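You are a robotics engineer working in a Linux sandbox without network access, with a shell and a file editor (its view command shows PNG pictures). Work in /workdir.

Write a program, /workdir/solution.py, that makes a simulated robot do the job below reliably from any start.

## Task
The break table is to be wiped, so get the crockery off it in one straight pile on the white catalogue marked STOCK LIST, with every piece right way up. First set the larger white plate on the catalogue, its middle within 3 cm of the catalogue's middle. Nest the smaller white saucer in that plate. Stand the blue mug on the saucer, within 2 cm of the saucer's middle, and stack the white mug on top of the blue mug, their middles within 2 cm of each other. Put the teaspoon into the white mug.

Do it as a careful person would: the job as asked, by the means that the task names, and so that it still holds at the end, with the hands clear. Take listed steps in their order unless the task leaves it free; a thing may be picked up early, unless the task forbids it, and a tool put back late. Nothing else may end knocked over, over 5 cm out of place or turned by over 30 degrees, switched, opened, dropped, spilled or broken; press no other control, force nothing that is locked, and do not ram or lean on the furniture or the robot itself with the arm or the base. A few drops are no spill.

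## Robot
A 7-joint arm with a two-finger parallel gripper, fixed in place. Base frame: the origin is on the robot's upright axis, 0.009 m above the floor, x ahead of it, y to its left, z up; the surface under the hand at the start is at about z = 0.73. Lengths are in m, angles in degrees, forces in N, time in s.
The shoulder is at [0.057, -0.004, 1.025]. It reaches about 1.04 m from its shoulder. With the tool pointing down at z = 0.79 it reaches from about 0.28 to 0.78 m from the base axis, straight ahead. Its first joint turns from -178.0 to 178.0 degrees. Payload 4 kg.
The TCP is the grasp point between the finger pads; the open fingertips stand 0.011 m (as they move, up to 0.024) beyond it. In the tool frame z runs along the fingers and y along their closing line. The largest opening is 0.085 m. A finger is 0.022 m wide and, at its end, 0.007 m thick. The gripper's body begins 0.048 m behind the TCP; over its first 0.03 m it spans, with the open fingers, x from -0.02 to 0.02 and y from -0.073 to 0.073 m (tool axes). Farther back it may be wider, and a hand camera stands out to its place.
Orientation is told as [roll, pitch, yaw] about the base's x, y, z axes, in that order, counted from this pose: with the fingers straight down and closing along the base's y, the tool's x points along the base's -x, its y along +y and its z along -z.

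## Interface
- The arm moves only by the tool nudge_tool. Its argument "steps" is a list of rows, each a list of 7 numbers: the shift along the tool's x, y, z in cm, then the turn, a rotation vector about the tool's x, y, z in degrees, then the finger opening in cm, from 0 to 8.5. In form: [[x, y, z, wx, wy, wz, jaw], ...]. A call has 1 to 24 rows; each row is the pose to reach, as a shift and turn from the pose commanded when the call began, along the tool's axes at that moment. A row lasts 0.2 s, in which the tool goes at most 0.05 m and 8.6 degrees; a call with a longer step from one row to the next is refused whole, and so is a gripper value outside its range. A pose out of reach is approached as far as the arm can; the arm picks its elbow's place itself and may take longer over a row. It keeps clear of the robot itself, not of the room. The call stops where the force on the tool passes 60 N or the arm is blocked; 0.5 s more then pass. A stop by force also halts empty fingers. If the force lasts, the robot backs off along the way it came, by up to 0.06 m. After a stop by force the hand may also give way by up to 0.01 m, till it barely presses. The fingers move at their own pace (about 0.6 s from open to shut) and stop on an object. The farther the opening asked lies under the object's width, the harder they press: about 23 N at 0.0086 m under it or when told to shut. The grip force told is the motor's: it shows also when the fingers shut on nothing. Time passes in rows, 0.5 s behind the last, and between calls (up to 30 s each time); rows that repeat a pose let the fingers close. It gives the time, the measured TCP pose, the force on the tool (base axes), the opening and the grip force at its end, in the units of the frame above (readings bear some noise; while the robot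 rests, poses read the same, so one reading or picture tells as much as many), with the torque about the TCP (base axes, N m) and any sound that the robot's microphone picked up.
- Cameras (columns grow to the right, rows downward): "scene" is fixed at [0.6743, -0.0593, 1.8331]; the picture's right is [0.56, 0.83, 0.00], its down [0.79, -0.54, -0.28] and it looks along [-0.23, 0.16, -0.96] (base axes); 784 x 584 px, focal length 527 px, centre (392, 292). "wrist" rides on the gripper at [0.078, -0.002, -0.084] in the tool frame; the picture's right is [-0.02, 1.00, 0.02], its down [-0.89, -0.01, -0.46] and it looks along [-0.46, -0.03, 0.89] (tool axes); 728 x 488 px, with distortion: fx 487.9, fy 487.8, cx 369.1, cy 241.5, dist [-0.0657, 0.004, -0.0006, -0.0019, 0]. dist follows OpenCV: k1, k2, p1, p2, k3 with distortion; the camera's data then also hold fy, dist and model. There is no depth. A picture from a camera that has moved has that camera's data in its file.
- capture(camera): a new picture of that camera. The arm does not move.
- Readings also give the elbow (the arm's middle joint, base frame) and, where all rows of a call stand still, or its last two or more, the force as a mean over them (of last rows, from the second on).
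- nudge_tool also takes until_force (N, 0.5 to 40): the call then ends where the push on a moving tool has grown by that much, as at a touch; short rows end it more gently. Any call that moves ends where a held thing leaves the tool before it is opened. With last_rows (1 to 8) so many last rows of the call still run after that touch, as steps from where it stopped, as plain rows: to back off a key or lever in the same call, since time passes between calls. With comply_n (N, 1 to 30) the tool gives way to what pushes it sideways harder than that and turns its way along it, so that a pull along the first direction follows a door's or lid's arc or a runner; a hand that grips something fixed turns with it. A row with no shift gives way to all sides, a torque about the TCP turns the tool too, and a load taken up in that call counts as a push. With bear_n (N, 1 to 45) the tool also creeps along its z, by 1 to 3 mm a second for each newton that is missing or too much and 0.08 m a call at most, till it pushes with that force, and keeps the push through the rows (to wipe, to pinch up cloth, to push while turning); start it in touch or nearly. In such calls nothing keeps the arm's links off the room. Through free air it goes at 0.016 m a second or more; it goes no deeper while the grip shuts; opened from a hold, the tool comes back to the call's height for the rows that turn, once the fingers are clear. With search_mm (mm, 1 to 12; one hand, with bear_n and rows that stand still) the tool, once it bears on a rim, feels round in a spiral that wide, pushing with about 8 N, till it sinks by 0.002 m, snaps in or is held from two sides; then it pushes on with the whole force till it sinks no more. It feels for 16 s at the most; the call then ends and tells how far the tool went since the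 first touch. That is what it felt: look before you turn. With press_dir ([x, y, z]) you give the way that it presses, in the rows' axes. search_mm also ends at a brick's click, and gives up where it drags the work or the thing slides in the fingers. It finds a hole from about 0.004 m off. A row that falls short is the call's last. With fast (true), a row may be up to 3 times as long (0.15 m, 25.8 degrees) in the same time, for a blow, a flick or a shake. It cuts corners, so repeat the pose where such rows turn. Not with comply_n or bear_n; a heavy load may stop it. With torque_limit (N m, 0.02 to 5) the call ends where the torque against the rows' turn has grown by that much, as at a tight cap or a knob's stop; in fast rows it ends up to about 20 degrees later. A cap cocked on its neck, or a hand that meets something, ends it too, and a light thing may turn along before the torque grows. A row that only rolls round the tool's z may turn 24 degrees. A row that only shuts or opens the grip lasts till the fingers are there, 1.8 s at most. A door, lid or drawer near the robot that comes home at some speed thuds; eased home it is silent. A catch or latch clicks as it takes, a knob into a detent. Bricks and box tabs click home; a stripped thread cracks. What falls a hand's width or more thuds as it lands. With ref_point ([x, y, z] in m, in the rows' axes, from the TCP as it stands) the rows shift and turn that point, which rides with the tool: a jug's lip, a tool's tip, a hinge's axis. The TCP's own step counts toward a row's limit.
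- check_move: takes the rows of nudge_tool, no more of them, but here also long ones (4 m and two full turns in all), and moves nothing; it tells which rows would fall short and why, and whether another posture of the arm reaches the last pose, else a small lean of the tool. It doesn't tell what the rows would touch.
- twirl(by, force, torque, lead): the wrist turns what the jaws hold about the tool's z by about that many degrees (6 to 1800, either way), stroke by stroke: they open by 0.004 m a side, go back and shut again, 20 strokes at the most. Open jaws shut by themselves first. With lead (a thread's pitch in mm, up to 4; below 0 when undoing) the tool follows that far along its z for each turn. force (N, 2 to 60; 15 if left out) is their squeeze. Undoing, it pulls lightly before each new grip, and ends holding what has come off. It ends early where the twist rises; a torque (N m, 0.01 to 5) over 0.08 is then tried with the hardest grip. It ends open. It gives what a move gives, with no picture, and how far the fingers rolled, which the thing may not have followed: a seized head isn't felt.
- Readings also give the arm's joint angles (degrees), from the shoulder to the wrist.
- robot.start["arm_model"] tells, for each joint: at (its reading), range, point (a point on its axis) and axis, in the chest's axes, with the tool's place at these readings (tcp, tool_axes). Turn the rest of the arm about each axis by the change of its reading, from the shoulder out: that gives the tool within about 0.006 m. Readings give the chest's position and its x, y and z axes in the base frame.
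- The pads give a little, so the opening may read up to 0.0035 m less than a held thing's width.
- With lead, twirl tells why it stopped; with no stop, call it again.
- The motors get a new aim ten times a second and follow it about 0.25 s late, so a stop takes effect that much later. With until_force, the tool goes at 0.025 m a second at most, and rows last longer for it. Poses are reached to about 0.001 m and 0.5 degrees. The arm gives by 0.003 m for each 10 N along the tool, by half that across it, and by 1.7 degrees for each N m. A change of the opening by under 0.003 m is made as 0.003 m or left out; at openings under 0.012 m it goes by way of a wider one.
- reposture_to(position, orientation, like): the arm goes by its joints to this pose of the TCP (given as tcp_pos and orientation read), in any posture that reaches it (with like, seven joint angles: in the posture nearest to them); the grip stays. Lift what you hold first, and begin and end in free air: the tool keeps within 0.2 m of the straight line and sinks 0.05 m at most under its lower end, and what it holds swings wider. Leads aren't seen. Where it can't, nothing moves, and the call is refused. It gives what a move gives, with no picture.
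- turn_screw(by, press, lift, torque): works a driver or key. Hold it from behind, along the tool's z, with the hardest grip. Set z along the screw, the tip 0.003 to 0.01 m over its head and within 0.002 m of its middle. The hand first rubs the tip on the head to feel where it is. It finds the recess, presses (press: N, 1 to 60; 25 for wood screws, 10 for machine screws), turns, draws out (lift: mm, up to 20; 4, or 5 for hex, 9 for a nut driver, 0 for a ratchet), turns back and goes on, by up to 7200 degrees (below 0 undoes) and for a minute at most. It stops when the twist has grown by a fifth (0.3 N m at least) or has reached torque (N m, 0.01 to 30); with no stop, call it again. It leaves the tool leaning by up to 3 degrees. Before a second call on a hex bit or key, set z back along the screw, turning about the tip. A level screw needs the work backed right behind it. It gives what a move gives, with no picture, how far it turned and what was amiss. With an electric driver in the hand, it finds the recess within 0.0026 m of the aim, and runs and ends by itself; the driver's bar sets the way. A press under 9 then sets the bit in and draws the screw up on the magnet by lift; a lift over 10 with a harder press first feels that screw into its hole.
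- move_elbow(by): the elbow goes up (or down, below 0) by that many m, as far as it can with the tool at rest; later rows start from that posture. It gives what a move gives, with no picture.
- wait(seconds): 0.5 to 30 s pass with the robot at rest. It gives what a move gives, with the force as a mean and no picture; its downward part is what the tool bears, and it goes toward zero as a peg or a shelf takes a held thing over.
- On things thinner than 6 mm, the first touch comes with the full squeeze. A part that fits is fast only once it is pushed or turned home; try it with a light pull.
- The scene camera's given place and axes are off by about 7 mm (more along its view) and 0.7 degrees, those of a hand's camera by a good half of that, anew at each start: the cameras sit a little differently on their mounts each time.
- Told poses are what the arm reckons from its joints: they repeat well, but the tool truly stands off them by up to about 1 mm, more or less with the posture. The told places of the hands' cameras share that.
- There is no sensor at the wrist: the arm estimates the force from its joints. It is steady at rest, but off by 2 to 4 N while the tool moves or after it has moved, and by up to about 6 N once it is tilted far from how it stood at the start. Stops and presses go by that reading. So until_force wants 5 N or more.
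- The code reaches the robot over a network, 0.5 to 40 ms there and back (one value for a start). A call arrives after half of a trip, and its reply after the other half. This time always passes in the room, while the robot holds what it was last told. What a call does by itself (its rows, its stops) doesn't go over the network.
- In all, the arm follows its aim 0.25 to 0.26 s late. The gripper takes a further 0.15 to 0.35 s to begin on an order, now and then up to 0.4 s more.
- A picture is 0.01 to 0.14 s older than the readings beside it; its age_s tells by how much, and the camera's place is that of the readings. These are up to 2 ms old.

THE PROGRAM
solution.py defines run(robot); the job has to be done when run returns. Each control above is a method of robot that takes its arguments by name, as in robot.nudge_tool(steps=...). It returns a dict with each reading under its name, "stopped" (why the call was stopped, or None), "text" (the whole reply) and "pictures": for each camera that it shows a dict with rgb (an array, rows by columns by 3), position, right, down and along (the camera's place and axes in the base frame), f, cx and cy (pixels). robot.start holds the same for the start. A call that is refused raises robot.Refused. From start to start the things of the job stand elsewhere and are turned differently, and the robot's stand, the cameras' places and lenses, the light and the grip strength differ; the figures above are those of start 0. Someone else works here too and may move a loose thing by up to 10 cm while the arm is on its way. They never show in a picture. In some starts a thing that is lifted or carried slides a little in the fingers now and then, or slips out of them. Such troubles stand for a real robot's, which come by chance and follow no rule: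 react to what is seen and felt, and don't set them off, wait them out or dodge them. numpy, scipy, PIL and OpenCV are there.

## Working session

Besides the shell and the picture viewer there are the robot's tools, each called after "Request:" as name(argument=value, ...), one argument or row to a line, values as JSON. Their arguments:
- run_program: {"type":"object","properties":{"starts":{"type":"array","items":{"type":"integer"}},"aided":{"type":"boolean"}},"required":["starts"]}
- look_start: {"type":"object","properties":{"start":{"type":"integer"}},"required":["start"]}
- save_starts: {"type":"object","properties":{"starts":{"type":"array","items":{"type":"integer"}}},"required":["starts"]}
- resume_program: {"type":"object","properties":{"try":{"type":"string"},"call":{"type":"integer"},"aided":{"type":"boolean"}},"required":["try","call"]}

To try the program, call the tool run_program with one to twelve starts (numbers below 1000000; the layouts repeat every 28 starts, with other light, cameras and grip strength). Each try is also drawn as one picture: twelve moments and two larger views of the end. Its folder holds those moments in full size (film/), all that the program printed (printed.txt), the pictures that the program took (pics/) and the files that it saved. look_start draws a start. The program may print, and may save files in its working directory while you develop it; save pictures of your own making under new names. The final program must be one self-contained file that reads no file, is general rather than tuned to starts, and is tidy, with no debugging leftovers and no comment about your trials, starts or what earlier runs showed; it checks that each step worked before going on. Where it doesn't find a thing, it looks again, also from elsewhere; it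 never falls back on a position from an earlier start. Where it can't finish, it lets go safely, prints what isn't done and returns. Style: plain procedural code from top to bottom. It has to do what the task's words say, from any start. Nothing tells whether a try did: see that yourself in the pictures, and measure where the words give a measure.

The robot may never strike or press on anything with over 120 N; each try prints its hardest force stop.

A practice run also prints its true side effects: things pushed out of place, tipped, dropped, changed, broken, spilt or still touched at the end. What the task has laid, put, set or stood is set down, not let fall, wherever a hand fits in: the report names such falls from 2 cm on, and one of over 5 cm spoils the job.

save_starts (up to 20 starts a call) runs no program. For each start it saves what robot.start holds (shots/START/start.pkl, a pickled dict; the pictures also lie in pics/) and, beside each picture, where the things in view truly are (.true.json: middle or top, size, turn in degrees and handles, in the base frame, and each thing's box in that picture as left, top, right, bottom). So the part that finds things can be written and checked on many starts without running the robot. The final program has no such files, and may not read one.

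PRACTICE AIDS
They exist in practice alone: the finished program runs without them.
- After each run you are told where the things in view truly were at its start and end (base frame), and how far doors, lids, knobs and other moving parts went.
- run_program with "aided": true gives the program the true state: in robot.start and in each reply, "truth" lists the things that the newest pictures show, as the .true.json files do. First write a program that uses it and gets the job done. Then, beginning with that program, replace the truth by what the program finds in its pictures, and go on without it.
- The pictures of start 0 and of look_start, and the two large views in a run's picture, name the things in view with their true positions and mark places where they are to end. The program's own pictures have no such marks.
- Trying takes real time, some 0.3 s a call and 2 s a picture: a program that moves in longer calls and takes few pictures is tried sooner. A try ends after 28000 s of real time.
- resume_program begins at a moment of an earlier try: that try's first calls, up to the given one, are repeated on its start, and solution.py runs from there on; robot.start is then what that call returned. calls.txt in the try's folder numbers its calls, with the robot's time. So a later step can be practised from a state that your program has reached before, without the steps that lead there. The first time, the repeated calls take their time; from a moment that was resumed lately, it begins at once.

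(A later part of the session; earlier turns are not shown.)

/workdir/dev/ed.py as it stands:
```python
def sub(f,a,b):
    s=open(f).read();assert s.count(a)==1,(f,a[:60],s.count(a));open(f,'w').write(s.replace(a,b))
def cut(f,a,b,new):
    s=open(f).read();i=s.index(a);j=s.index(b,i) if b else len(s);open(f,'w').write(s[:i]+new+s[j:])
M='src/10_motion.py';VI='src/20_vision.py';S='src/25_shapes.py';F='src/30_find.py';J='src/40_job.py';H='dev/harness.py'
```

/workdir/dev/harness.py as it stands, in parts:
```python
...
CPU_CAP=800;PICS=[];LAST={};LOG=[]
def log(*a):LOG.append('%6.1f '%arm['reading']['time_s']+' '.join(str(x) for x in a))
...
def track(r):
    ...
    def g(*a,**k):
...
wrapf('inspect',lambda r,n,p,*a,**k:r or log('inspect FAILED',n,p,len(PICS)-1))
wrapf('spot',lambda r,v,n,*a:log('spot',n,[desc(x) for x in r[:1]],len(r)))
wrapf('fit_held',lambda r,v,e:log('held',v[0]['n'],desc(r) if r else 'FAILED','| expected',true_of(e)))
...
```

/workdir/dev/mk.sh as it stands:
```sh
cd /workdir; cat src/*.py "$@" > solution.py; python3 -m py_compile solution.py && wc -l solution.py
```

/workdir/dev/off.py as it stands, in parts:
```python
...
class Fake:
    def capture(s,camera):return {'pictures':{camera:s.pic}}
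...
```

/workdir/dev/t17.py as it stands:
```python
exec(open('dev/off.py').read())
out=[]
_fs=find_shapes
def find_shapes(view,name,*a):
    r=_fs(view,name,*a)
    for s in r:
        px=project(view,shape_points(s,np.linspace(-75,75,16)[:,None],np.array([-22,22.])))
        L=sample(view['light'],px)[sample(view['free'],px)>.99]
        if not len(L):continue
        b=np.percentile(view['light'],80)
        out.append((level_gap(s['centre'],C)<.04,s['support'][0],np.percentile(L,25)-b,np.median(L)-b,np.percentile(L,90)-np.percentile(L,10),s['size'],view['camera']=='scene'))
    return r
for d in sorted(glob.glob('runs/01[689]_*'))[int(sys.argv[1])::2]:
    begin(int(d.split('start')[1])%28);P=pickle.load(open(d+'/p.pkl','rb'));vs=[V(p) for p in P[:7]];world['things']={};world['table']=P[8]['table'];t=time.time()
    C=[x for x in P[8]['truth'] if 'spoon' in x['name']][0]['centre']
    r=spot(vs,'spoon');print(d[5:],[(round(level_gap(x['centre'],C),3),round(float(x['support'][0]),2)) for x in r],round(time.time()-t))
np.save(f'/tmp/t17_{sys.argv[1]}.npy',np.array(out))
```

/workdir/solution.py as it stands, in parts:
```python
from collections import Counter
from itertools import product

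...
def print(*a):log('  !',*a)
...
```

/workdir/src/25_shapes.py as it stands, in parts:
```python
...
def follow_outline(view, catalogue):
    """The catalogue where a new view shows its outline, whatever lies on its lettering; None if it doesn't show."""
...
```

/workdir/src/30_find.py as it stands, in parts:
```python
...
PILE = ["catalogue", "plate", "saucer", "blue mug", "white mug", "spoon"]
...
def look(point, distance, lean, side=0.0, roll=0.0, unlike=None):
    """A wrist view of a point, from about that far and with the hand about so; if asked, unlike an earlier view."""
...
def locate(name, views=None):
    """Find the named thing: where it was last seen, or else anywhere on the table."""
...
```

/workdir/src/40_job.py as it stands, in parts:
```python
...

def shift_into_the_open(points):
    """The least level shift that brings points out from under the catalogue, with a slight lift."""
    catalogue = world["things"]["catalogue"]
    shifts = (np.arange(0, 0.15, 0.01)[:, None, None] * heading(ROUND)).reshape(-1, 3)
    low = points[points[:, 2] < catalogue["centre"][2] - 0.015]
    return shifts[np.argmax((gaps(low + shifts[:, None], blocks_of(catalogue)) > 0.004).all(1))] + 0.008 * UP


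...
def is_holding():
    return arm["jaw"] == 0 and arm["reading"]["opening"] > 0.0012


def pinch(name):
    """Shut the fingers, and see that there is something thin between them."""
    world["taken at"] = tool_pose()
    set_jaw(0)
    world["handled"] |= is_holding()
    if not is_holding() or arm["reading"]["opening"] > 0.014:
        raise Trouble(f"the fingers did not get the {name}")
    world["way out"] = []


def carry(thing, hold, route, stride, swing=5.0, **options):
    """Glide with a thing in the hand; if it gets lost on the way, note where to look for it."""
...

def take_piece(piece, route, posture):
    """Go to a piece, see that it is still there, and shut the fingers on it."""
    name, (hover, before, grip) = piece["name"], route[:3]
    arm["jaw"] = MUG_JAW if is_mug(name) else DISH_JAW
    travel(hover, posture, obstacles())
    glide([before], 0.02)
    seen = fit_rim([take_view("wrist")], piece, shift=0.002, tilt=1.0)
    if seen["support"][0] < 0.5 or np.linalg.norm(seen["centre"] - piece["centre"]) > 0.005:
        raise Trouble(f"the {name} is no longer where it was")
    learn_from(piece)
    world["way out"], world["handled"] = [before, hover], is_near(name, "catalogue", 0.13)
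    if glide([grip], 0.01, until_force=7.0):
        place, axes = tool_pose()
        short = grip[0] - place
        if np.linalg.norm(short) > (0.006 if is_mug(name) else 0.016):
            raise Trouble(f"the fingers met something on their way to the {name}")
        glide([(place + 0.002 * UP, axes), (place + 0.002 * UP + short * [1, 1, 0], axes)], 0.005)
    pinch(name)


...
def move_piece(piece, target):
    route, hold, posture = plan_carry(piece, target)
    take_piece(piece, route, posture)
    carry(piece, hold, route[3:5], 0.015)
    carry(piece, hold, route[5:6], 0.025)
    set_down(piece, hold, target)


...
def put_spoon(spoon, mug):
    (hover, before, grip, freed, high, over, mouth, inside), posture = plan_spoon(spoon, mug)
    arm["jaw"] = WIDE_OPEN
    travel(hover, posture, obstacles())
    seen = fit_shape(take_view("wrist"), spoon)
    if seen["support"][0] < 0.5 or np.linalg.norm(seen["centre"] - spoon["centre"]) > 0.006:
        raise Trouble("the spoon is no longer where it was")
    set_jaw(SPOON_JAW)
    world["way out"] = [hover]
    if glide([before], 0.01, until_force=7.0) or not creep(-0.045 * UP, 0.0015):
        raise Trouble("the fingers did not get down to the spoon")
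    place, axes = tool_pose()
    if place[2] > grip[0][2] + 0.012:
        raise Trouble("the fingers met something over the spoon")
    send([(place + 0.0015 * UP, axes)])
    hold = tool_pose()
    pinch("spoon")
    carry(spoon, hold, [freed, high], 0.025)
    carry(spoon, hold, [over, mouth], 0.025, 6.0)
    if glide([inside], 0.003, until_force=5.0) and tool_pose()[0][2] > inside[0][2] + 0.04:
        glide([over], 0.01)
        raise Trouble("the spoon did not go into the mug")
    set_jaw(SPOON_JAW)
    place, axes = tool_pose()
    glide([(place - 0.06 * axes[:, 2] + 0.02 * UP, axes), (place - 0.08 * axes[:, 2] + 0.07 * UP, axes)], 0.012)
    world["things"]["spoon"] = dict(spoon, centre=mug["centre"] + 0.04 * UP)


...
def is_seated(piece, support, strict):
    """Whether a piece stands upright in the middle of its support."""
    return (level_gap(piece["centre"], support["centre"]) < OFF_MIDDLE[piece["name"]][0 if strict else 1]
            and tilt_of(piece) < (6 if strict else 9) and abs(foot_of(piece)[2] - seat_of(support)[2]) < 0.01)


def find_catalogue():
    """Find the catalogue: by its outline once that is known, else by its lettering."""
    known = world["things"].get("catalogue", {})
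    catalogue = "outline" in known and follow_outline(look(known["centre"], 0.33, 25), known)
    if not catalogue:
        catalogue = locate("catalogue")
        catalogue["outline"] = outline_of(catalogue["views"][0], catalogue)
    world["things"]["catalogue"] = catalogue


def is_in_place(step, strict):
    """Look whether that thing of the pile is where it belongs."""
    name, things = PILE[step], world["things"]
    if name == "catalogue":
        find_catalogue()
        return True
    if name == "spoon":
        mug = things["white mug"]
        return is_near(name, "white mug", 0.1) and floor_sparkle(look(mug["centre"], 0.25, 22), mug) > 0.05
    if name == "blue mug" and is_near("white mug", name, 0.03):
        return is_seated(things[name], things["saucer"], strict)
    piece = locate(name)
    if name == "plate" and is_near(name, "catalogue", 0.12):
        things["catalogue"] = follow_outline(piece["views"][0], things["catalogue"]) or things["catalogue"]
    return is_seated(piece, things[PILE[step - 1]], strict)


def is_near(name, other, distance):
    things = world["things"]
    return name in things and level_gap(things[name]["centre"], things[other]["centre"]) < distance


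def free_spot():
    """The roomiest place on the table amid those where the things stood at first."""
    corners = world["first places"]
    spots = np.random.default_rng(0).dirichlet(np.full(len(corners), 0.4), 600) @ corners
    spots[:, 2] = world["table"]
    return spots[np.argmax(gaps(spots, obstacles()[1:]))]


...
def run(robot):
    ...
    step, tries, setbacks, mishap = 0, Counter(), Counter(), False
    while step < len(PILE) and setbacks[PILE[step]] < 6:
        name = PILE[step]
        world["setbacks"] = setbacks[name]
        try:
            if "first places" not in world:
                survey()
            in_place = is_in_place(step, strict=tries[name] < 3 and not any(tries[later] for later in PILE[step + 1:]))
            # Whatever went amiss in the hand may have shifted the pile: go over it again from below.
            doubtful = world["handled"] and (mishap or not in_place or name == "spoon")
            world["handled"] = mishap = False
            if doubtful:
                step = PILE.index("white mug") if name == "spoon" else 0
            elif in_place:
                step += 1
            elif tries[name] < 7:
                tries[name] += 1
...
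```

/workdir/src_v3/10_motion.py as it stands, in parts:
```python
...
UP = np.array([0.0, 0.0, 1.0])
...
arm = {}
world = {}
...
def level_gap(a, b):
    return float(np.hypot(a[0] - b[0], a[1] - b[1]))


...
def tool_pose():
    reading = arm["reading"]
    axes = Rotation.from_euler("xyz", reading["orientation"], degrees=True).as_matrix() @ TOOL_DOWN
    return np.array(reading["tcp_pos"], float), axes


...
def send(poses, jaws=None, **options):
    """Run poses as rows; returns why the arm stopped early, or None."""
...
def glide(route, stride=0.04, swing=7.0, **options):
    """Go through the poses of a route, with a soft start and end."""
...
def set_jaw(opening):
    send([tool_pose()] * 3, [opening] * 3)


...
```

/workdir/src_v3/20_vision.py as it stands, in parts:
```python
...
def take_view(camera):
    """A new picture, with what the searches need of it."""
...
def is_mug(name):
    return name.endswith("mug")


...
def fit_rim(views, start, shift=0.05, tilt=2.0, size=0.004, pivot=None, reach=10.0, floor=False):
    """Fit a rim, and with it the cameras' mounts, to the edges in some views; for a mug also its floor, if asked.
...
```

View /workdir/pics/m.png

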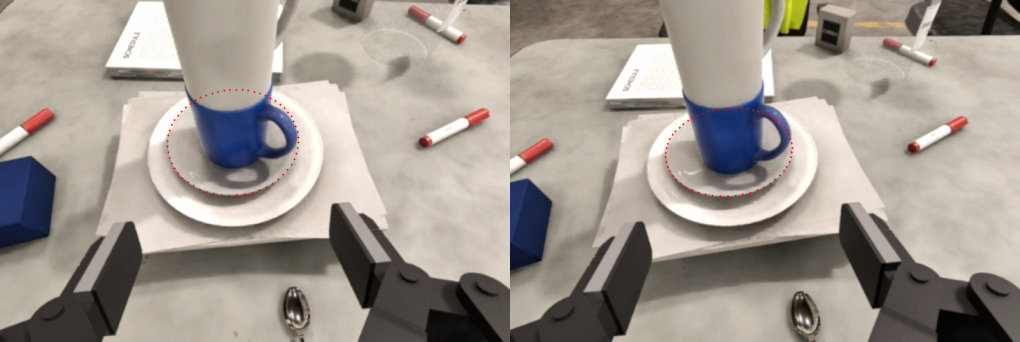

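```bash
cd /workdir && python3 - <<'E'
exec(open('dev/ed.py').read())
sub(J,'''    world["handled"] |= is_holding()
''','')
sub(J,'''def take_piece(piece, route, posture):''','''def is_still_there(view, piece, share):
    """Whether a view shows at least that share of a piece's rim where it was measured."""
    seen = fit_rim([view], piece, shift=0.002, tilt=1.0)
    return seen["support"][0] > share and np.linalg.norm(seen["centre"] - piece["centre"]) < 0.005


def take_piece(piece, route, posture):''')
sub(J,'''    seen = fit_rim([take_view("wrist")], piece, shift=0.002, tilt=1.0)
    if seen["support"][0] < 0.5 or np.linalg.norm(seen["centre"] - piece["centre"]) > 0.005:
''','''    if not is_still_there(take_view("wrist"), piece, 0.5):
''')
sub(J,'''    carry(piece, hold, route[5:6], 0.025)
''','''    world["handled"] = True
    carry(piece, hold, route[5:6], 0.025)
''')
sub(J,'''    carry(spoon, hold, [over, mouth], 0.025, 6.0)
''','''    world["handled"] = True
    carry(spoon, hold, [over, mouth], 0.025, 6.0)
''')
sub(J,'''    if name == "blue mug" and is_near("white mug", name, 0.03):
        return is_seated(things[name], things["saucer"], strict)
    piece = locate(name)
    if name == "plate" and is_near(name, "catalogue", 0.12):
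        things["catalogue"] = follow_outline(piece["views"][0], things["catalogue"]) or things["catalogue"]
    return is_seated(piece, things[PILE[step - 1]], strict)
''','''    centre = things[name]["centre"]
    covered = any(is_near(mug, name, 0.03) and things[mug]["centre"][2] > centre[2] + 0.05 for mug in PILE[3:5])
    if not (covered and (is_mug(name) or is_still_there(look(centre, 0.3, 56), things[name], 0.38))):
        view = locate(name)["views"][0]
        if name == "plate" and is_near(name, "catalogue", 0.12):
            things["catalogue"] = follow_outline(view, things["catalogue"]) or things["catalogue"]
    return is_seated(things[name], things[PILE[step - 1]], strict)
''')
sub(J,'''    return name in things and level_gap(things[name]["centre"], things[other]["centre"]) < distance
''','''    return name in things and other in things and level_gap(things[name]["centre"], things[other]["centre"]) < distance


def is_covered(name):
    """Whether a mug stands on the named piece."""
    things = world["things"]
    return any(is_near(mug, name, 0.03) and things[mug]["centre"][2] > things[name]["centre"][2] + 0.05
               for mug in filter(is_mug, PILE))
''')
sub(J,'''    centre = things[name]["centre"]
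    covered = any(is_near(mug, name, 0.03) and things[mug]["centre"][2] > centre[2] + 0.05 for mug in PILE[3:5])
    if not (covered and (is_mug(name) or is_still_there(look(centre, 0.3, 56), things[name], 0.38))):
''','''    unmoved = is_covered(name) and (is_mug(name) or is_still_there(look(things[name]["centre"], 0.3, 56), name, 0.38))
    if not unmoved:
''')
sub(J,'''def is_still_there(view, piece, share):
    """Whether a view shows at least that share of a piece's rim where it was measured."""
''','''def is_still_there(view, name, share):
    """Whether a view shows at least that share of a piece's rim where it was measured."""
    piece = world["things"][name]
''')
sub(J,'is_still_there(take_view("wrist"), piece, 0.5)','is_still_there(take_view("wrist"), name, 0.5)')
# helpers before their use
s=open(J).read();i=s.index('def is_near(');j=s.index('def free_spot(');blk=s[i:j];s=s[:i]+s[j:]
s=s.replace('def find_catalogue(',blk+'def find_catalogue(').replace('"handled"','"at the pile"')
s=s.replace('# Whatever went amiss in the hand may have shifted the pile: go over it again from below.','# Whatever went amiss at the pile may have shifted it: go over it again from below.')
open(J,'w').write(s)
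E
awk 'length>120' src/*.py; sed -n '/^def is_near/,$p' src/40_job.py
```

```text
def is_near(name, other, distance):
    things = world["things"]
    return name in things and other in things and level_gap(things[name]["centre"], things[other]["centre"]) < distance


def is_covered(name):
    """Whether a mug stands on the named piece."""
    things = world["things"]
    return any(is_near(mug, name, 0.03) and things[mug]["centre"][2] > things[name]["centre"][2] + 0.05
               for mug in filter(is_mug, PILE))


def find_catalogue():
    """Find the catalogue: by its outline once that is known, else by its lettering."""
    known = world["things"].get("catalogue", {})
    catalogue = "outline" in known and follow_outline(look(known["centre"], 0.33, 25), known)
    if not catalogue:
        catalogue = locate("catalogue")
        catalogue["outline"] = outline_of(catalogue["views"][0], catalogue)
    world["things"]["catalogue"] = catalogue


def is_in_place(step, strict):
    """Look whether that thing of the pile is where it belongs."""
    name, things = PILE[step], world["things"]
    if name == "catalogue":
        find_catalogue()
        return True
    if name == "spoon":
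        mug = things["white mug"]
        return is_near(name, "white mug", 0.1) and floor_sparkle(look(mug["centre"], 0.25, 22), mug) > 0.05
    unmoved = is_covered(name) and (is_mug(name) or is_still_there(look(things[name]["centre"], 0.3, 56), name, 0.38))
    if not unmoved:
        view = locate(name)["views"][0]
        if name == "plate" and is_near(name, "catalogue", 0.12):
            things["catalogue"] = follow_outline(view, things["catalogue"]) or things["catalogue"]
    return is_seated(things[name], things[PILE[step - 1]], strict)


def free_spot():
    """The roomiest place on the table amid those where the things stood at first."""
    corners = world["first places"]
    spots = np.random.default_rng(0).dirichlet(np.full(len(corners), 0.4), 600) @ corners
    spots[:, 2] = world["table"]
    return spots[np.argmax(gaps(spots, obstacles()[1:]))]


def put_in_place(step, moved):
    """Bring that thing of the pile to its place, or first set aside one of the moved pieces that is in its way."""
    name, things = PILE[step], world["things"]
    in_the_way = [later for later in PILE[step + 1:-1] if later in moved and is_near(later, "catalogue", 0.13)]
    if in_the_way:
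        move_piece(locate(in_the_way[-1]), free_spot())
    elif name == "spoon":
        put_spoon(locate(name), things["white mug"])
    else:
        move_piece(things[name], seat_of(things[PILE[step - 1]]))


def let_go():
    """Put back whatever the hand still holds, and take the hand out of the way."""
    if is_holding() and np.linalg.norm(tool_pose()[0] - world["taken at"][0]) > 0.005:
        (here, held), (place, axes) = tool_pose(), world["taken at"]
        height = max(here[2] + 0.04, place[2] + 0.02)
        glide([(np.r_[here[:2], height], held), (np.r_[place[:2], height], axes)], 0.02, 5.0)
        glide([(place + 0.02 * UP, axes)], 0.005, until_force=7.0)
        creep(-0.03 * UP, 0.0015)
        world["way out"] = [(place - 0.05 * axes[:, 2], axes)]
    if arm["jaw"] == 0:
        set_jaw(0.022)
    if world["way out"]:
        glide(world["way out"], 0.012)
    world["way out"] = []


def run(robot):
    learn_arm(robot)
    forget_measures()
    world.update({"table": tool_pose()[0][2] - 0.36, "things": {}, "clutter": np.zeros((0, 3)), "way out": [],
                  "setbacks": 0, "at the pile": False})
    step, tries, setbacks, mishap = 0, Counter(), Counter(), False
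    while step < len(PILE) and setbacks[PILE[step]] < 6:
        name = PILE[step]
        world["setbacks"] = setbacks[name]
        try:
            if "first places" not in world:
                survey()
            in_place = is_in_place(step, strict=tries[name] < 3 and not any(tries[later] for later in PILE[step + 1:]))
            # Whatever went amiss at the pile may have shifted it: go over it again from below.
            doubtful = world["at the pile"] and (mishap or not in_place or name == "spoon")
            world["at the pile"] = mishap = False
            if doubtful:
                step = PILE.index("white mug") if name == "spoon" else 0
            elif in_place:
                step += 1
            elif tries[name] < 7:
                tries[name] += 1
                put_in_place(step, set(tries))
            else:
                break
        except (Trouble, robot.Refused, ValueError, cv2.error) as trouble:
            print(f"Setback with the {name}: {trouble}")
            setbacks[name] += 1
            mishap = True
            let_go()
    glide([aloft(tool_pose())])
    print("Done." if step == len(PILE) else "Not done, not in place: " + ", ".join(PILE[max(step, 1):]))
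```

```bash
cd /workdir && cat > dev/x5.py <<'E'

# own drop test: slackens the fingers just after the lift, to practise picking things up again
DROPS={};_carry=carry;_learn=learn_arm
def learn_arm(robot):
    _learn(robot);g=np.random.default_rng(int(robot.start['pictures']['scene']['rgb'].sum()));DROPS.clear()
    for names in WHICH:DROPS[names[g.integers(len(names))]]=g.uniform(.005,.02)
def carry(thing,hold,route,stride,*a,**k):
    n=thing['name']
    if n in DROPS and stride==0.015:
        h=DROPS.pop(n);p,A=tool_pose();o=arm['reading']['opening']+.008
        glide([(p+h*UP,A)],.01);send([(p+(h+.012*i)*UP,A) for i in range(1,9)],[o]*8);set_jaw(0)
        track(arm['robot'].capture(camera='wrist'));track(arm['robot'].capture(camera='scene'));L=[v[2] for k,v in LAST.items() if n.split()[-1] in k];t=min(L,key=lambda t:level_gap(t['centre'],tool_pose()[0]))
        log('  ! DROP',n,(100*(t['centre']-thing['centre'])).round().tolist(),t['tilt'],'held'*is_holding())
        if not is_holding():route=[tool_pose()]
    _carry(thing,hold,route,stride,*a,**k)
WHICH=[('plate','saucer'),('blue mug','white mug')];CPU_CAP=350
E
sh dev/mk.sh dev/harness.py dev/x5.py
```

```text
1633 solution.py
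```

Request:
run_program(
  starts=[74,75,76,77,78,79,80,81],
  aided=true,
)

```text
start 74: the program ran to its end; ended at 676 s after 242 calls; force stops 0; side effects: none; picture: runs/022_start74/film.png
truly, at the start (base frame, m): side plate middle [0.637, -0.414, 0.829], turned -89.0 degrees; stock catalogue middle [0.668, -0.005, 0.78], turned -81.0 degrees; saucer middle [0.447, 0.246, 0.827], turned -90.0 degrees; mug middle [0.447, 0.229, 0.773], turned -89.0 degrees; mug middle [0.637, -0.431, 0.773], turned -89.0 degrees; teaspoon middle [0.479, -0.083, 0.734], turned 2.0 degrees
truly, at the end (base frame, m): side plate middle [0.666, -0.003, 0.797], turned -24.0 degrees; stock catalogue middle [0.668, -0.005, 0.781], turned -82.0 degrees; saucer middle [0.669, -0.004, 0.803], turned -141.0 degrees; mug middle [0.673, -0.022, 0.845], turned -79.0 degrees; mug middle [0.681, -0.018, 0.933], turned -49.0 degrees; teaspoon middle [0.681, -0.024, 0.955], turned 120.0 degrees
DROP saucer [0.0, 0.0, -1.0] 1|blue mug: the blue mug is no longer where it was|DROP white mug [1.0, -1.0, -5.0] 0|Done.|VERDICT ok [3, 3, 1, 0, 22] [16, 6, 42, 88, 22] [0, 0, 0, 0, 3, 63] cpu 89

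start 75: the program ran to its end; ended at 579 s after 220 calls; force stops 0; side effects: none; picture: runs/022_start75/film.png
truly, at the start (base frame, m): side plate middle [0.704, -0.278, 0.829], turned -86.0 degrees; stock catalogue middle [0.71, 0.133, 0.78], turned -78.0 degrees; saucer middle [0.474, 0.37, 0.827], turned -86.0 degrees; mug middle [0.474, 0.353, 0.773], turned -86.0 degrees; mug middle [0.705, -0.295, 0.773], turned -86.0 degrees; teaspoon middle [0.562, -0.167, 0.734], turned 156.0 degrees; marker box middle [0.696, 0.113, 0.751], turned -78.0 degrees
truly, at the end (base frame, m): side plate middle [0.711, 0.135, 0.797], turned -50.0 degrees; stock catalogue middle [0.71, 0.133, 0.781], turned -78.0 degrees; saucer middle [0.716, 0.137, 0.803], turned -125.0 degrees; mug middle [0.716, 0.119, 0.845], turned -93.0 degrees; mug middle [0.729, 0.123, 0.934], turned -51.0 degrees; teaspoon middle [0.739, 0.129, 0.956], turned 165.0 degrees; pencil box middle [0.692, 0.4, 0.8], turned 141.0 degrees
DROP saucer [0.0, -0.0, -1.0] 1|DROP blue mug [0.0, -1.0, -5.0] 0|Done.|VERDICT ok [2, 5, 1, 1, 22] [16, 6, 42, 89, 22] [0, 0, 0, 0, 3, 65] cpu 104

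start 76: the program ran to its end; ended at 526 s after 201 calls; force stops 0; side effects: none; picture: runs/022_start76/film.png
truly, at the start (base frame, m): side plate middle [0.7, -0.349, 0.852], turned -91.0 degrees; stock catalogue middle [0.745, 0.071, 0.802], turned -83.0 degrees; saucer middle [0.525, 0.335, 0.851], turned -91.0 degrees; mug middle [0.524, 0.317, 0.795], turned -91.0 degrees; teaspoon middle [0.575, -0.129, 0.754], turned 116.0 degrees; pencil box middle [0.691, 0.355, 0.775], turned -68.0 degrees
truly, at the end (base frame, m): side plate middle [0.746, 0.069, 0.819], turned -66.0 degrees; stock catalogue middle [0.745, 0.071, 0.803], turned -83.0 degrees; saucer middle [0.749, 0.069, 0.825], turned -160.0 degrees; mug middle [0.742, 0.052, 0.869], turned -115.0 degrees; mug middle [0.76, 0.054, 0.96], turned -54.0 degrees; teaspoon middle [0.77, 0.06, 0.983], turned 155.0 degrees
DROP saucer [0.0, -0.0, -1.0] 1|DROP blue mug [-1.0, -1.0, -5.0] 0|Done.|VERDICT ok [2, 3, 1, 0, 22] [16, 6, 44, 91, 23] [0, 0, 0, 0, 2, 65] cpu 66

start 77: the program ran to its end; ended at 620 s after 231 calls; force stops 0; side effects: none; picture: runs/022_start77/film.png
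truly, at the start (base frame, m): side plate middle [0.623, -0.359, 0.824], turned -94.0 degrees; stock catalogue middle [0.688, 0.048, 0.775], turned -86.0 degrees; saucer middle [0.487, 0.319, 0.822], turned -94.0 degrees; mug middle [0.486, 0.301, 0.768], turned -94.0 degrees; mug middle [0.622, -0.377, 0.768], turned -94.0 degrees; teaspoon middle [0.542, -0.197, 0.728], turned -175.0 degrees; marker box middle [0.672, 0.03, 0.746], turned -86.0 degrees
truly, at the end (base frame, m): side plate middle [0.69, 0.051, 0.792], turned -63.0 degrees; stock catalogue middle [0.688, 0.048, 0.776], turned -86.0 degrees; saucer middle [0.69, 0.052, 0.798], turned -139.0 degrees; mug middle [0.687, 0.035, 0.84], turned -101.0 degrees; mug middle [0.701, 0.037, 0.93], turned -55.0 degrees; teaspoon middle [0.709, 0.063, 0.952], turned -145.0 degrees
DROP plate [1.0, -0.0, -1.0] 0|DROP blue mug [0.0, -1.0, -5.0] 0|white mug: the white mug is no longer where it was|Done.|VERDICT ok [4, 1, 0, 1, 21] [16, 6, 42, 90, 22] [0, 0, 0, 0, 2, 65] cpu 78

start 78: the program ran to its end; ended at 499 s after 201 calls; force stops 0; side effects: none; picture: runs/022_start78/film.png
truly, at the start (base frame, m): side plate middle [0.692, -0.019, 0.823], turned -92.0 degrees; stock catalogue middle [0.737, 0.39, 0.774], turned -83.0 degrees; saucer middle [0.524, 0.649, 0.821], turned -91.0 degrees; mug middle [0.524, 0.632, 0.767], turned -92.0 degrees; mug middle [0.691, -0.036, 0.767], turned -92.0 degrees; teaspoon middle [0.512, 0.152, 0.727], turned 114.0 degrees; marker box middle [0.722, 0.371, 0.745], turned -84.0 degrees
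truly, at the end (base frame, m): side plate middle [0.739, 0.391, 0.79], turned -33.0 degrees; stock catalogue middle [0.737, 0.39, 0.775], turned -83.0 degrees; saucer middle [0.738, 0.392, 0.797], turned -121.0 degrees; mug middle [0.73, 0.378, 0.839], turned -121.0 degrees; mug middle [0.752, 0.38, 0.928], turned -46.0 degrees; teaspoon middle [0.761, 0.392, 0.95], turned 179.0 degrees
DROP plate [1.0, 0.0, -1.0] 0|DROP white mug [0.0, -1.0, -5.0] 0|Done.|VERDICT ok [2, 1, 1, 1, 21] [15, 7, 42, 89, 22] [0, 0, 0, 0, 3, 64] cpu 68

start 79: the program ran to its end; ended at 672 s after 248 calls; force stops 0; side effects: none; picture: runs/022_start79/film.png
truly, at the start (base frame, m): side plate middle [0.72, -0.18, 0.824], turned -83.0 degrees; stock catalogue middle [0.706, 0.229, 0.775], turned -75.0 degrees; saucer middle [0.458, 0.454, 0.822], turned -83.0 degrees; mug middle [0.46, 0.436, 0.768], turned -83.0 degrees; mug middle [0.722, -0.197, 0.768], turned -83.0 degrees; teaspoon middle [0.454, 0.179, 0.729], turned 90.0 degrees
truly, at the end (base frame, m): side plate middle [0.71, 0.229, 0.792], turned -43.0 degrees; stock catalogue middle [0.706, 0.229, 0.776], turned -75.0 degrees; saucer middle [0.712, 0.229, 0.798], turned -137.0 degrees; mug middle [0.707, 0.215, 0.84], turned -112.0 degrees; mug middle [0.726, 0.219, 0.928], turned -45.0 degrees; teaspoon middle [0.734, 0.237, 0.95], turned -157.0 degrees
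DROP plate [1.0, -1.0, -1.0] 0|DROP white mug [1.0, -1.0, -5.0] 0|spoon: the fingers did not get the spoon|Done.|VERDICT ok [4, 2, 3, 0, 21] [16, 6, 42, 88, 22] [0, 0, 0, 0, 3, 65] cpu 98

start 80: the program ran to its end; ended at 584 s after 214 calls; force stops 0; side effects: none; picture: runs/022_start80/film.png
truly, at the start (base frame, m): side plate middle [0.656, -0.244, 0.838], turned -94.0 degrees; stock catalogue middle [0.721, 0.172, 0.788], turned -86.0 degrees; saucer middle [0.516, 0.447, 0.836], turned -94.0 degrees; mug middle [0.514, 0.43, 0.78], turned -94.0 degrees; mug middle [0.655, -0.262, 0.78], turned -94.0 degrees; teaspoon middle [0.526, -0.089, 0.74], turned -174.0 degrees
truly, at the end (base frame, m): side plate middle [0.724, 0.171, 0.805], turned -43.0 degrees; stock catalogue middle [0.721, 0.172, 0.789], turned -86.0 degrees; saucer middle [0.725, 0.173, 0.811], turned -129.0 degrees; mug middle [0.715, 0.157, 0.855], turned -122.0 degrees; mug middle [0.737, 0.159, 0.946], turned -50.0 degrees; teaspoon middle [0.739, 0.184, 0.966], turned -135.0 degrees
DROP saucer [0.0, 0.0, -1.0] 1|DROP white mug [1.0, -1.0, -5.0] 0|Done.|VERDICT ok [3, 2, 1, 1, 18] [16, 6, 44, 91, 20] [0, 0, 0, 0, 3, 60] cpu 78

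start 81: the program ran to its end; ended at 599 s after 230 calls; force stops 0; side effects: none; picture: runs/022_start81/film.png
truly, at the start (base frame, m): side plate middle [0.694, -0.139, 0.87], turned -93.0 degrees; stock catalogue middle [0.751, 0.288, 0.819], turned -85.0 degrees; saucer middle [0.534, 0.565, 0.868], turned -93.0 degrees; mug middle [0.533, 0.547, 0.811], turned -93.0 degrees; mug middle [0.693, -0.157, 0.811], turned -93.0 degrees; teaspoon middle [0.529, -0.122, 0.77], turned 160.0 degrees
truly, at the end (base frame, m): side plate middle [0.756, 0.288, 0.836], turned -50.0 degrees; stock catalogue middle [0.751, 0.288, 0.82], turned -85.0 degrees; saucer middle [0.758, 0.287, 0.842], turned -115.0 degrees; mug middle [0.75, 0.27, 0.887], turned -115.0 degrees; mug middle [0.768, 0.271, 0.98], turned -57.0 degrees; teaspoon middle [0.781, 0.283, 1.003], turned 173.0 degrees
DROP saucer [0.0, 0.0, -1.0] 1|DROP white mug [0.0, -1.0, -5.0] 0|Done.|VERDICT ok [5, 2, 1, 0, 23] [16, 6, 45, 93, 23] [0, 0, 0, 0, 3, 65] cpu 89
```

```bash
cd /workdir && rm -rf src_v3 && cp -r src src_v3; grep -B11 -A20 "did not get the spoon" runs/022_start79/log.txt | cut -c1-160
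```

```text
 490.4 slow inspect 8
 490.4 route 126 0.18 [  17.   29.   -7.  106.    5.   45. -116.]
 498.1     send put_spoon [0.3661, 0.2413, 1.1095] F [2.3, -4.4, 4.4] o 0.0853 0.0  
 514.2     reposture [  16.   16.   -8.   77.    2.   88. -114.] None
 516.7     send put_spoon [0.4538, 0.1587, 0.8621] F [-0.4, -1.2, 0.6] o 0.0853 0.1  
 519.1     send put_spoon [0.4536, 0.1587, 0.8625] F [-0.5, -1.3, 0.8] o 0.0244 0.1  
 523.5   ~ put_spoon teaspoon world [83. 20.  0.] hand [-19. -83. -91.] yaw 90.0 98.0 tilt 0 18
 523.5     send put_spoon [0.4539, 0.1591, 0.7719] F [-0.4, 1.1, -1.0] o 0.0244 0.0  
 528.0     send put_spoon [0.4541, 0.1586, 0.7456] F [-1.2, -0.3, 0.2] o 0.0244 0.1 stopped in row 20: the force on the tool changed by as much as was ask 
 528.7     send put_spoon [0.4534, 0.1583, 0.7468] F [-0.1, 0.7, 1.6] o 0.0244 0.0  
 530.2     send put_spoon [0.4534, 0.1583, 0.7469] F [-0.1, 0.5, 1.7] o 0.0 28.4  
 530.2   ! Setback with the spoon: the fingers did not get the spoon
 531.8     send let_go [0.4535, 0.1583, 0.7469] F [-0.2, 0.5, 1.6] o 0.0221 0.0  
 534.9     send let_go [0.454, 0.1589, 0.8621] F [-1.0, 2.0, 1.6] o 0.0221 0.0  
 558.5     reposture [-16.  23.   8.  88. 128. -91. -62.] None
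 561.0 measure 58 spoon [0.536, 0.2, 0.719] err [-1.4  1.5  1.7] tilt 0.0/18 yaw -1 sup [0.84] su 0.0 size 0.988
 561.0 slow inspect 6
 561.0 route 126 0.0 [ 37.  39.  27.  89. -20.  56. -86.]
 567.0     send put_spoon [0.5139, 0.073, 1.1092] F [0.7, -2.4, 0.3] o 0.0853 0.0  
 582.1     reposture [ 36.  29.  31.  59. -15.  96. -92.] None
 584.6     send put_spoon [0.5385, 0.178, 0.8624] F [0.0, -1.7, 3.1] o 0.0853 0.1  
 586.9     send put_spoon [0.5384, 0.178, 0.8629] F [0.1, -1.6, 3.0] o 0.0244 0.1  
 591.3     send put_spoon [0.5381, 0.1793, 0.7715] F [-0.7, 1.2, 0.7] o 0.0244 0.0  
 595.7     send put_spoon [0.5386, 0.179, 0.7455] F [-0.8, 3.1, 2.6] o 0.0244 0.0 stopped in row 19: the force on the tool changed by as much as was ask 
 596.5     send put_spoon [0.5386, 0.1791, 0.7465] F [0.5, 1.0, 2.0] o 0.0244 0.1  
 598.0     send put_spoon [0.5386, 0.1791, 0.7465] F [0.6, 1.0, 1.8] o 0.0076 35.9  
 601.7     send carry [0.5376, 0.1784, 1.0639] F [0.9, 1.1, 1.0] o 0.0076 35.7  
 607.1     send carry [0.7344, 0.2375, 1.0724] F [2.0, -6.3, 1.3] o 0.0076 35.5  
 615.8     send put_spoon [0.7216, 0.2341, 0.9779] F [1.7, -5.2, 2.2] o 0.0076 36.1  
 617.3   ~ put_spoon teaspoon world [ 4.  0. -3.] hand [-2.  1.  5.] yaw -155.0 -157.0 tilt 69 65
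 617.3     send put_spoon [0.7215, 0.2341, 0.9783] F [0.7, -6.0, 3.5] o 0.0239 0.0  
 620.6     send put_spoon [0.6528, 0.2083, 1.0797] F [1.9, -6.4, 2.6] o 0.0239 0.0  
```

```bash
cd /workdir && python3 - <<'E'
exec(open('dev/ed.py').read())
sub(M,'from collections import Counter\n','''"""Pile plate, saucer, blue mug and white mug on the STOCK LIST catalogue, and put the teaspoon into the white mug.

The wrist camera sweeps the table, then measures each thing from close by. Dishes are pinched by the brim, mugs by
the wall and the spoon by its handle. Each is lowered until it rests, and is looked at again before the next step.
"""
from collections import Counter
''')
E
sh dev/mk.sh; awk 'length>120' solution.py; python3 -m pyflakes solution.py 2>&1 | head; python3 - <<'E'
import ast,re
s=open('/workdir/solution.py').read();t=ast.parse(s)
names=[n.name for n in t.body if isinstance(n,(ast.FunctionDef,ast.ClassDef))]+[x.id for n in t.body if isinstance(n,ast.Assign) for g in n.targets for x in ast.walk(g) if isinstance(x,ast.Name)]
print('unused',[n for n in names if len(re.findall(r'\b'+n+r'\b',s))<2],'dups',{n for n in names if names.count(n)>1})
for f in t.body:
    if isinstance(f,ast.FunctionDef):
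        st={x.id for x in ast.walk(f) if isinstance(x,ast.Name) and isinstance(x.ctx,ast.Store)}|{a.arg for a in f.args.args}
        ld={x.id for x in ast.walk(f) if isinstance(x,ast.Name) and isinstance(x.ctx,ast.Load)}
        if st-ld-{'_'}:print(f.name,'unused',st-ld)
        if st&set(names):print(f.name,'shadows',st&set(names))
print(re.findall(r'truth|pickle|open\(|import .*',s))
E
```

```text
1536 solution.py
python3.13: No module named pyflakes
unused [] dups set()
rim_candidates shadows {'spot'}
shape_candidates shadows {'spot'}
follow_outline shadows {'spot'}
blocks_of shadows {'spot'}
['import Counter', 'import product', 'import cv2', 'import numpy as np', 'import Rotation', 'open(', 'open(', 'open(']
```

```bash
cd /workdir && sed -i -E 's/\bspot\(views/scout(views/g' src/30_find.py && sed -i 's/shift_into_the_open/freeing_shift/g' src/40_job.py && sed -i "s/wrapf('spot'/wrapf('scout'/" dev/harness.py && sed -i 's/r=spot(/r=scout(/' dev/t13.py dev/t17.py && sh dev/mk.sh && awk 'length>120' solution.py; grep -n "scout(\|freeing_shift(" solution.py
```

```text
1536 solution.py
1038:def scout(views, name, tilted=False):
1123:            for seen in [] if thing else scout(views, name, tilted):
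1137:        things.update((name, thing) for thing in scout(views, name)[:1])
1139:    things.update(("spoon", thing) for thing in scout(views, "spoon")[:1] if thing["support"][0] > 0.82)
1141:    things.update(("plate", thing) for thing in scout(views, "plate")[:1])
1208:def freeing_shift(points):
1221:    shift = freeing_shift(rim_points(piece, ROUND))
1363:    shift = freeing_shift(shape_points(spoon, np.array([-70, -35, 0, 46, 46, 70]), [0, 0, 0, -15, 15, 0]))
```

Request:
run_program(
  starts=[100,101,102,103,104,105,106,107,108,109,110,111],
  aided=false,
)

```text
start 100: the program ran to its end; ended at 520 s after 191 calls; force stops 0; side effects: none; picture: runs/023_start100/film.png
truly, at the start (base frame, m): side plate middle [0.678, -0.468, 0.869], turned -93.0 degrees; stock catalogue middle [0.737, -0.041, 0.818], turned -85.0 degrees; saucer middle [0.521, 0.236, 0.868], turned -93.0 degrees; mug middle [0.52, 0.218, 0.811], turned -93.0 degrees; mug middle [0.677, -0.486, 0.811], turned -93.0 degrees; teaspoon middle [0.547, -0.416, 0.769], turned -130.0 degrees
truly, at the end (base frame, m): side plate middle [0.741, -0.039, 0.836], turned -41.0 degrees; stock catalogue middle [0.737, -0.041, 0.819], turned -85.0 degrees; saucer middle [0.741, -0.039, 0.842], turned -105.0 degrees; mug middle [0.739, -0.056, 0.886], turned -97.0 degrees; mug middle [0.754, -0.052, 0.98], turned -50.0 degrees; teaspoon middle [0.762, -0.028, 1.002], turned -153.0 degrees
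Setback with the blue mug: the blue mug is no longer where it was
Done.

start 101: the program ran to its end; ended at 554 s after 193 calls; force stops 0; side effects: none; picture: runs/023_start101/film.png
truly, at the start (base frame, m): side plate middle [0.581, -0.482, 0.85], turned -97.0 degrees; stock catalogue middle [0.667, -0.063, 0.799], turned -89.0 degrees; saucer middle [0.47, 0.226, 0.849], turned -97.0 degrees; mug middle [0.468, 0.208, 0.792], turned -97.0 degrees; mug middle [0.579, -0.5, 0.792], turned -97.0 degrees; teaspoon middle [0.392, -0.43, 0.751], turned 113.0 degrees
truly, at the end (base frame, m): side plate middle [0.662, -0.062, 0.817], turned -65.0 degrees; stock catalogue middle [0.667, -0.063, 0.801], turned -89.0 degrees; saucer middle [0.668, -0.059, 0.823], turned -152.0 degrees; mug middle [0.665, -0.076, 0.867], turned -109.0 degrees; mug middle [0.679, -0.076, 0.96], turned -65.0 degrees; teaspoon middle [0.687, -0.072, 0.983], turned 166.0 degrees
Setback with the spoon: the spoon slipped out of the fingers
Done.

start 102: the program ran to its end; ended at 539 s after 193 calls; force stops 0; side effects: none; picture: runs/023_start102/film.png
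truly, at the start (base frame, m): side plate middle [0.637, -0.414, 0.829], turned -89.0 degrees; stock catalogue middle [0.668, -0.005, 0.78], turned -81.0 degrees; saucer middle [0.447, 0.246, 0.827], turned -90.0 degrees; mug middle [0.447, 0.229, 0.773], turned -89.0 degrees; teaspoon middle [0.479, -0.083, 0.734], turned 2.0 degrees; pencil box middle [0.632, 0.256, 0.754], turned -64.0 degrees
truly, at the end (base frame, m): side plate middle [0.657, -0.012, 0.797], turned -49.0 degrees; stock catalogue middle [0.668, -0.005, 0.781], turned -81.0 degrees; saucer middle [0.658, -0.011, 0.803], turned -141.0 degrees; mug middle [0.656, -0.029, 0.845], turned -93.0 degrees; mug middle [0.666, -0.028, 0.933], turned -61.0 degrees; teaspoon middle [0.669, -0.03, 0.955], turned 119.0 degrees
Done.

start 103: the program ran to its end; ended at 510 s after 185 calls; force stops 0; side effects: none; picture: runs/023_start103/film.png
truly, at the start (base frame, m): side plate middle [0.704, -0.278, 0.829], turned -86.0 degrees; stock catalogue middle [0.71, 0.133, 0.78], turned -78.0 degrees; saucer middle [0.474, 0.37, 0.827], turned -86.0 degrees; mug middle [0.474, 0.353, 0.773], turned -86.0 degrees; mug middle [0.705, -0.295, 0.773], turned -86.0 degrees; teaspoon middle [0.562, -0.167, 0.734], turned 156.0 degrees; marker box middle [0.696, 0.113, 0.751], turned -78.0 degrees
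truly, at the end (base frame, m): side plate middle [0.712, 0.134, 0.797], turned -50.0 degrees; stock catalogue middle [0.71, 0.133, 0.781], turned -78.0 degrees; saucer middle [0.713, 0.135, 0.803], turned -124.0 degrees; mug middle [0.717, 0.118, 0.845], turned -81.0 degrees; mug middle [0.727, 0.122, 0.934], turned -49.0 degrees; teaspoon middle [0.736, 0.128, 0.956], turned 163.0 degrees; pencil box middle [0.692, 0.4, 0.8], turned 141.0 degrees
Setback with the blue mug: the blue mug is no longer where it was
Done.

start 104: the program ran to its end; ended at 570 s after 212 calls; force stops 0; side effects: none; picture: runs/023_start104/film.png
truly, at the start (base frame, m): side plate middle [0.7, -0.349, 0.852], turned -91.0 degrees; stock catalogue middle [0.745, 0.071, 0.802], turned -83.0 degrees; saucer middle [0.525, 0.335, 0.851], turned -91.0 degrees; mug middle [0.524, 0.317, 0.795], turned -91.0 degrees; mug middle [0.7, -0.367, 0.795], turned -91.0 degrees; teaspoon middle [0.575, -0.129, 0.754], turned 116.0 degrees
truly, at the end (base frame, m): side plate middle [0.747, 0.072, 0.819], turned -65.0 degrees; stock catalogue middle [0.744, 0.071, 0.803], turned -83.0 degrees; saucer middle [0.751, 0.074, 0.825], turned -137.0 degrees; mug middle [0.744, 0.057, 0.869], turned -113.0 degrees; mug middle [0.762, 0.059, 0.96], turned -54.0 degrees; teaspoon middle [0.772, 0.065, 0.983], turned 155.0 degrees
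Setback with the plate: the plate is no longer where it was
Setback with the plate: the plate is no longer where it was
Done.

start 105: the program ran to its end; ended at 483 s after 178 calls; force stops 0; side effects: none; picture: runs/023_start105/film.png
truly, at the start (base frame, m): side plate middle [0.623, -0.359, 0.824], turned -94.0 degrees; stock catalogue middle [0.688, 0.048, 0.775], turned -86.0 degrees; saucer middle [0.487, 0.319, 0.822], turned -94.0 degrees; mug middle [0.486, 0.301, 0.768], turned -94.0 degrees; mug middle [0.622, -0.377, 0.768], turned -94.0 degrees; teaspoon middle [0.542, -0.197, 0.728], turned -175.0 degrees; marker box middle [0.672, 0.03, 0.746], turned -86.0 degrees
truly, at the end (base frame, m): side plate middle [0.69, 0.05, 0.792], turned -65.0 degrees; stock catalogue middle [0.688, 0.048, 0.776], turned -86.0 degrees; saucer middle [0.692, 0.052, 0.798], turned -140.0 degrees; mug middle [0.689, 0.036, 0.84], turned -100.0 degrees; mug middle [0.703, 0.039, 0.93], turned -54.0 degrees; teaspoon middle [0.71, 0.065, 0.953], turned -143.0 degrees; marker box middle [0.672, 0.03, 0.746], turned -86.0 degrees
Done.

start 106: the program ran to its end; ended at 444 s after 175 calls; force stops 0; side effects: none; picture: runs/023_start106/film.png
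truly, at the start (base frame, m): side plate middle [0.692, -0.019, 0.823], turned -92.0 degrees; stock catalogue middle [0.737, 0.39, 0.774], turned -83.0 degrees; saucer middle [0.524, 0.649, 0.821], turned -91.0 degrees; mug middle [0.524, 0.632, 0.767], turned -92.0 degrees; mug middle [0.691, -0.036, 0.767], turned -92.0 degrees; teaspoon middle [0.512, 0.152, 0.727], turned 114.0 degrees
truly, at the end (base frame, m): side plate middle [0.742, 0.393, 0.79], turned -31.0 degrees; stock catalogue middle [0.737, 0.39, 0.775], turned -83.0 degrees; saucer middle [0.744, 0.395, 0.797], turned -120.0 degrees; mug middle [0.741, 0.378, 0.839], turned -107.0 degrees; mug middle [0.756, 0.38, 0.928], turned -57.0 degrees; teaspoon middle [0.768, 0.395, 0.95], turned 175.0 degrees
Setback with the spoon: the fingers did not get the spoon
Done.

start 107: the program ran to its end; ended at 1385 s after 441 calls; force stops 0; side effects: none; picture: runs/023_start107/film.png
truly, at the start (base frame, m): side plate middle [0.72, -0.18, 0.824], turned -83.0 degrees; stock catalogue middle [0.706, 0.229, 0.775], turned -75.0 degrees; saucer middle [0.458, 0.454, 0.822], turned -83.0 degrees; mug middle [0.46, 0.436, 0.768], turned -83.0 degrees; mug middle [0.722, -0.197, 0.768], turned -83.0 degrees; teaspoon middle [0.454, 0.179, 0.729], turned 90.0 degrees
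truly, at the end (base frame, m): side plate middle [0.708, 0.228, 0.792], turned -43.0 degrees; stock catalogue middle [0.705, 0.229, 0.776], turned -75.0 degrees; saucer middle [0.71, 0.231, 0.798], turned -112.0 degrees; mug middle [0.707, 0.215, 0.84], turned -104.0 degrees; mug middle [0.72, 0.217, 0.929], turned -57.0 degrees; teaspoon middle [0.454, 0.179, 0.729], turned 90.0 degrees
Setback with the spoon: the spoon is not to be seen
Setback with the spoon: the spoon is not to be seen
Setback with the spoon: the spoon is not to be seen
Setback with the spoon: the spoon is not to be seen
Setback with the spoon: the spoon is not to be seen
Setback with the spoon: the spoon is not to be seen
Not done, not in place: spoon

start 108: the program ran to its end; ended at 546 s after 206 calls; force stops 0; side effects: none; picture: runs/023_start108/film.png
truly, at the start (base frame, m): side plate middle [0.656, -0.244, 0.838], turned -94.0 degrees; stock catalogue middle [0.721, 0.172, 0.788], turned -86.0 degrees; saucer middle [0.515, 0.448, 0.836], turned -94.0 degrees; mug middle [0.514, 0.43, 0.78], turned -94.0 degrees; mug middle [0.655, -0.262, 0.78], turned -94.0 degrees; teaspoon middle [0.526, -0.089, 0.74], turned -174.0 degrees
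truly, at the end (base frame, m): side plate middle [0.725, 0.171, 0.805], turned -43.0 degrees; stock catalogue middle [0.721, 0.172, 0.789], turned -86.0 degrees; saucer middle [0.73, 0.178, 0.811], turned -129.0 degrees; mug middle [0.721, 0.162, 0.855], turned -119.0 degrees; mug middle [0.74, 0.162, 0.945], turned -60.0 degrees; teaspoon middle [0.755, 0.181, 0.968], turned -147.0 degrees
Setback with the spoon: the spoon slipped out of the fingers
Done.

start 109: the program ran to its end; ended at 485 s after 187 calls; force stops 0; side effects: none; picture: runs/023_start109/film.png
truly, at the start (base frame, m): side plate middle [0.694, -0.139, 0.87], turned -93.0 degrees; stock catalogue middle [0.751, 0.288, 0.819], turned -85.0 degrees; saucer middle [0.534, 0.565, 0.868], turned -93.0 degrees; mug middle [0.533, 0.547, 0.811], turned -93.0 degrees; mug middle [0.693, -0.157, 0.811], turned -93.0 degrees; teaspoon middle [0.529, -0.122, 0.77], turned 160.0 degrees
truly, at the end (base frame, m): side plate middle [0.753, 0.289, 0.836], turned -51.0 degrees; stock catalogue middle [0.751, 0.288, 0.82], turned -85.0 degrees; saucer middle [0.75, 0.289, 0.842], turned -115.0 degrees; mug middle [0.743, 0.271, 0.887], turned -113.0 degrees; mug middle [0.762, 0.274, 0.98], turned -52.0 degrees; teaspoon middle [0.774, 0.286, 1.003], turned 173.0 degrees
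Done.

start 110: the program ran to its end; ended at 552 s after 202 calls; force stops 0; side effects: none; picture: runs/023_start110/film.png
truly, at the start (base frame, m): side plate middle [0.643, -0.454, 0.845], turned -96.0 degrees; stock catalogue middle [0.723, -0.04, 0.795], turned -88.0 degrees; saucer middle [0.527, 0.242, 0.843], turned -96.0 degrees; mug middle [0.525, 0.225, 0.787], turned -96.0 degrees; mug middle [0.641, -0.472, 0.787], turned -96.0 degrees; teaspoon middle [0.576, -0.311, 0.747], turned -115.0 degrees
truly, at the end (base frame, m): side plate middle [0.728, -0.038, 0.812], turned -66.0 degrees; stock catalogue middle [0.723, -0.04, 0.796], turned -88.0 degrees; saucer middle [0.731, -0.039, 0.818], turned -111.0 degrees; mug middle [0.727, -0.056, 0.862], turned -109.0 degrees; mug middle [0.741, -0.055, 0.953], turned -65.0 degrees; teaspoon middle [0.754, -0.04, 0.975], turned 173.0 degrees; pencil box middle [0.725, 0.246, 0.785], turned -74.0 degrees
Setback with the spoon: the fingers did not get the spoon
Setback with the spoon: the spoon slipped out of the fingers
Done.

start 111: the program ran to its end; ended at 463 s after 173 calls; force stops 0; side effects: none; picture: runs/023_start111/film.png
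truly, at the start (base frame, m): side plate middle [0.668, -0.346, 0.865], turned -89.0 degrees; stock catalogue middle [0.696, 0.086, 0.814], turned -81.0 degrees; saucer middle [0.461, 0.348, 0.864], turned -89.0 degrees; mug middle [0.461, 0.33, 0.806], turned -89.0 degrees; mug middle [0.668, -0.364, 0.806], turned -89.0 degrees; teaspoon middle [0.576, -0.217, 0.765], turned 28.0 degrees
truly, at the end (base frame, m): side plate middle [0.7, 0.087, 0.831], turned -56.0 degrees; stock catalogue middle [0.696, 0.086, 0.815], turned -81.0 degrees; saucer middle [0.703, 0.088, 0.838], turned -131.0 degrees; mug middle [0.697, 0.073, 0.882], turned -113.0 degrees; mug middle [0.715, 0.074, 0.975], turned -57.0 degrees; teaspoon middle [0.726, 0.081, 0.998], turned 154.0 degrees
Done.
```

```bash
cd /workdir && cp solution.py /workdir/dev/final_023.py && rm -rf src_v4 && cp -r src src_v4; ls runs/023_start107 && ls runs/023_start107/pics | wc -l && ls runs/023_start107/pics | sed -n '80,100p' | tr '\n' ' '; cat runs/023_start107/pics/$(ls runs/023_start107/pics | grep json | sed -n 45p); sed -n '140,146p' runs/023_start107/calls.txt | cut -c1-200
```

```text
calls.txt
film
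film.png
pics
printed.txt
solution.py
306
155_wrist.png 160_wrist.json 160_wrist.png 166_wrist.json 166_wrist.png 168_wrist.json 168_wrist.png 175_wrist.json 175_wrist.png 179_wrist.json 179_wrist.png 182_scene.json 182_scene.png 183_wrist.json 183_wrist.png 185_wrist.json 185_wrist.png 187_wrist.json 187_wrist.png 189_wrist.json 189_wrist.png {"position": [0.6138, 0.1557, 1.1519], "right": [0.6743, -0.737, 0.047], "down": [-0.6496, -0.6223, -0.4368], "along": [0.3512, 0.264, -0.8983], "f": 481.1, "cx": 376.1, "cy": 236.0, "fy": 480.8, "dist": [-0.0223, 0.0008, -0.0003, -0.0003, 0], "model": "radial", "age_s": 0.037}140 393.0 s nudge_tool
141 394.5 s nudge_tool
142 397.0 s nudge_tool
143 398.9 s nudge_tool
144 398.9 s capture
145 400.7 s nudge_tool
146 407.4 s reposture_to
```

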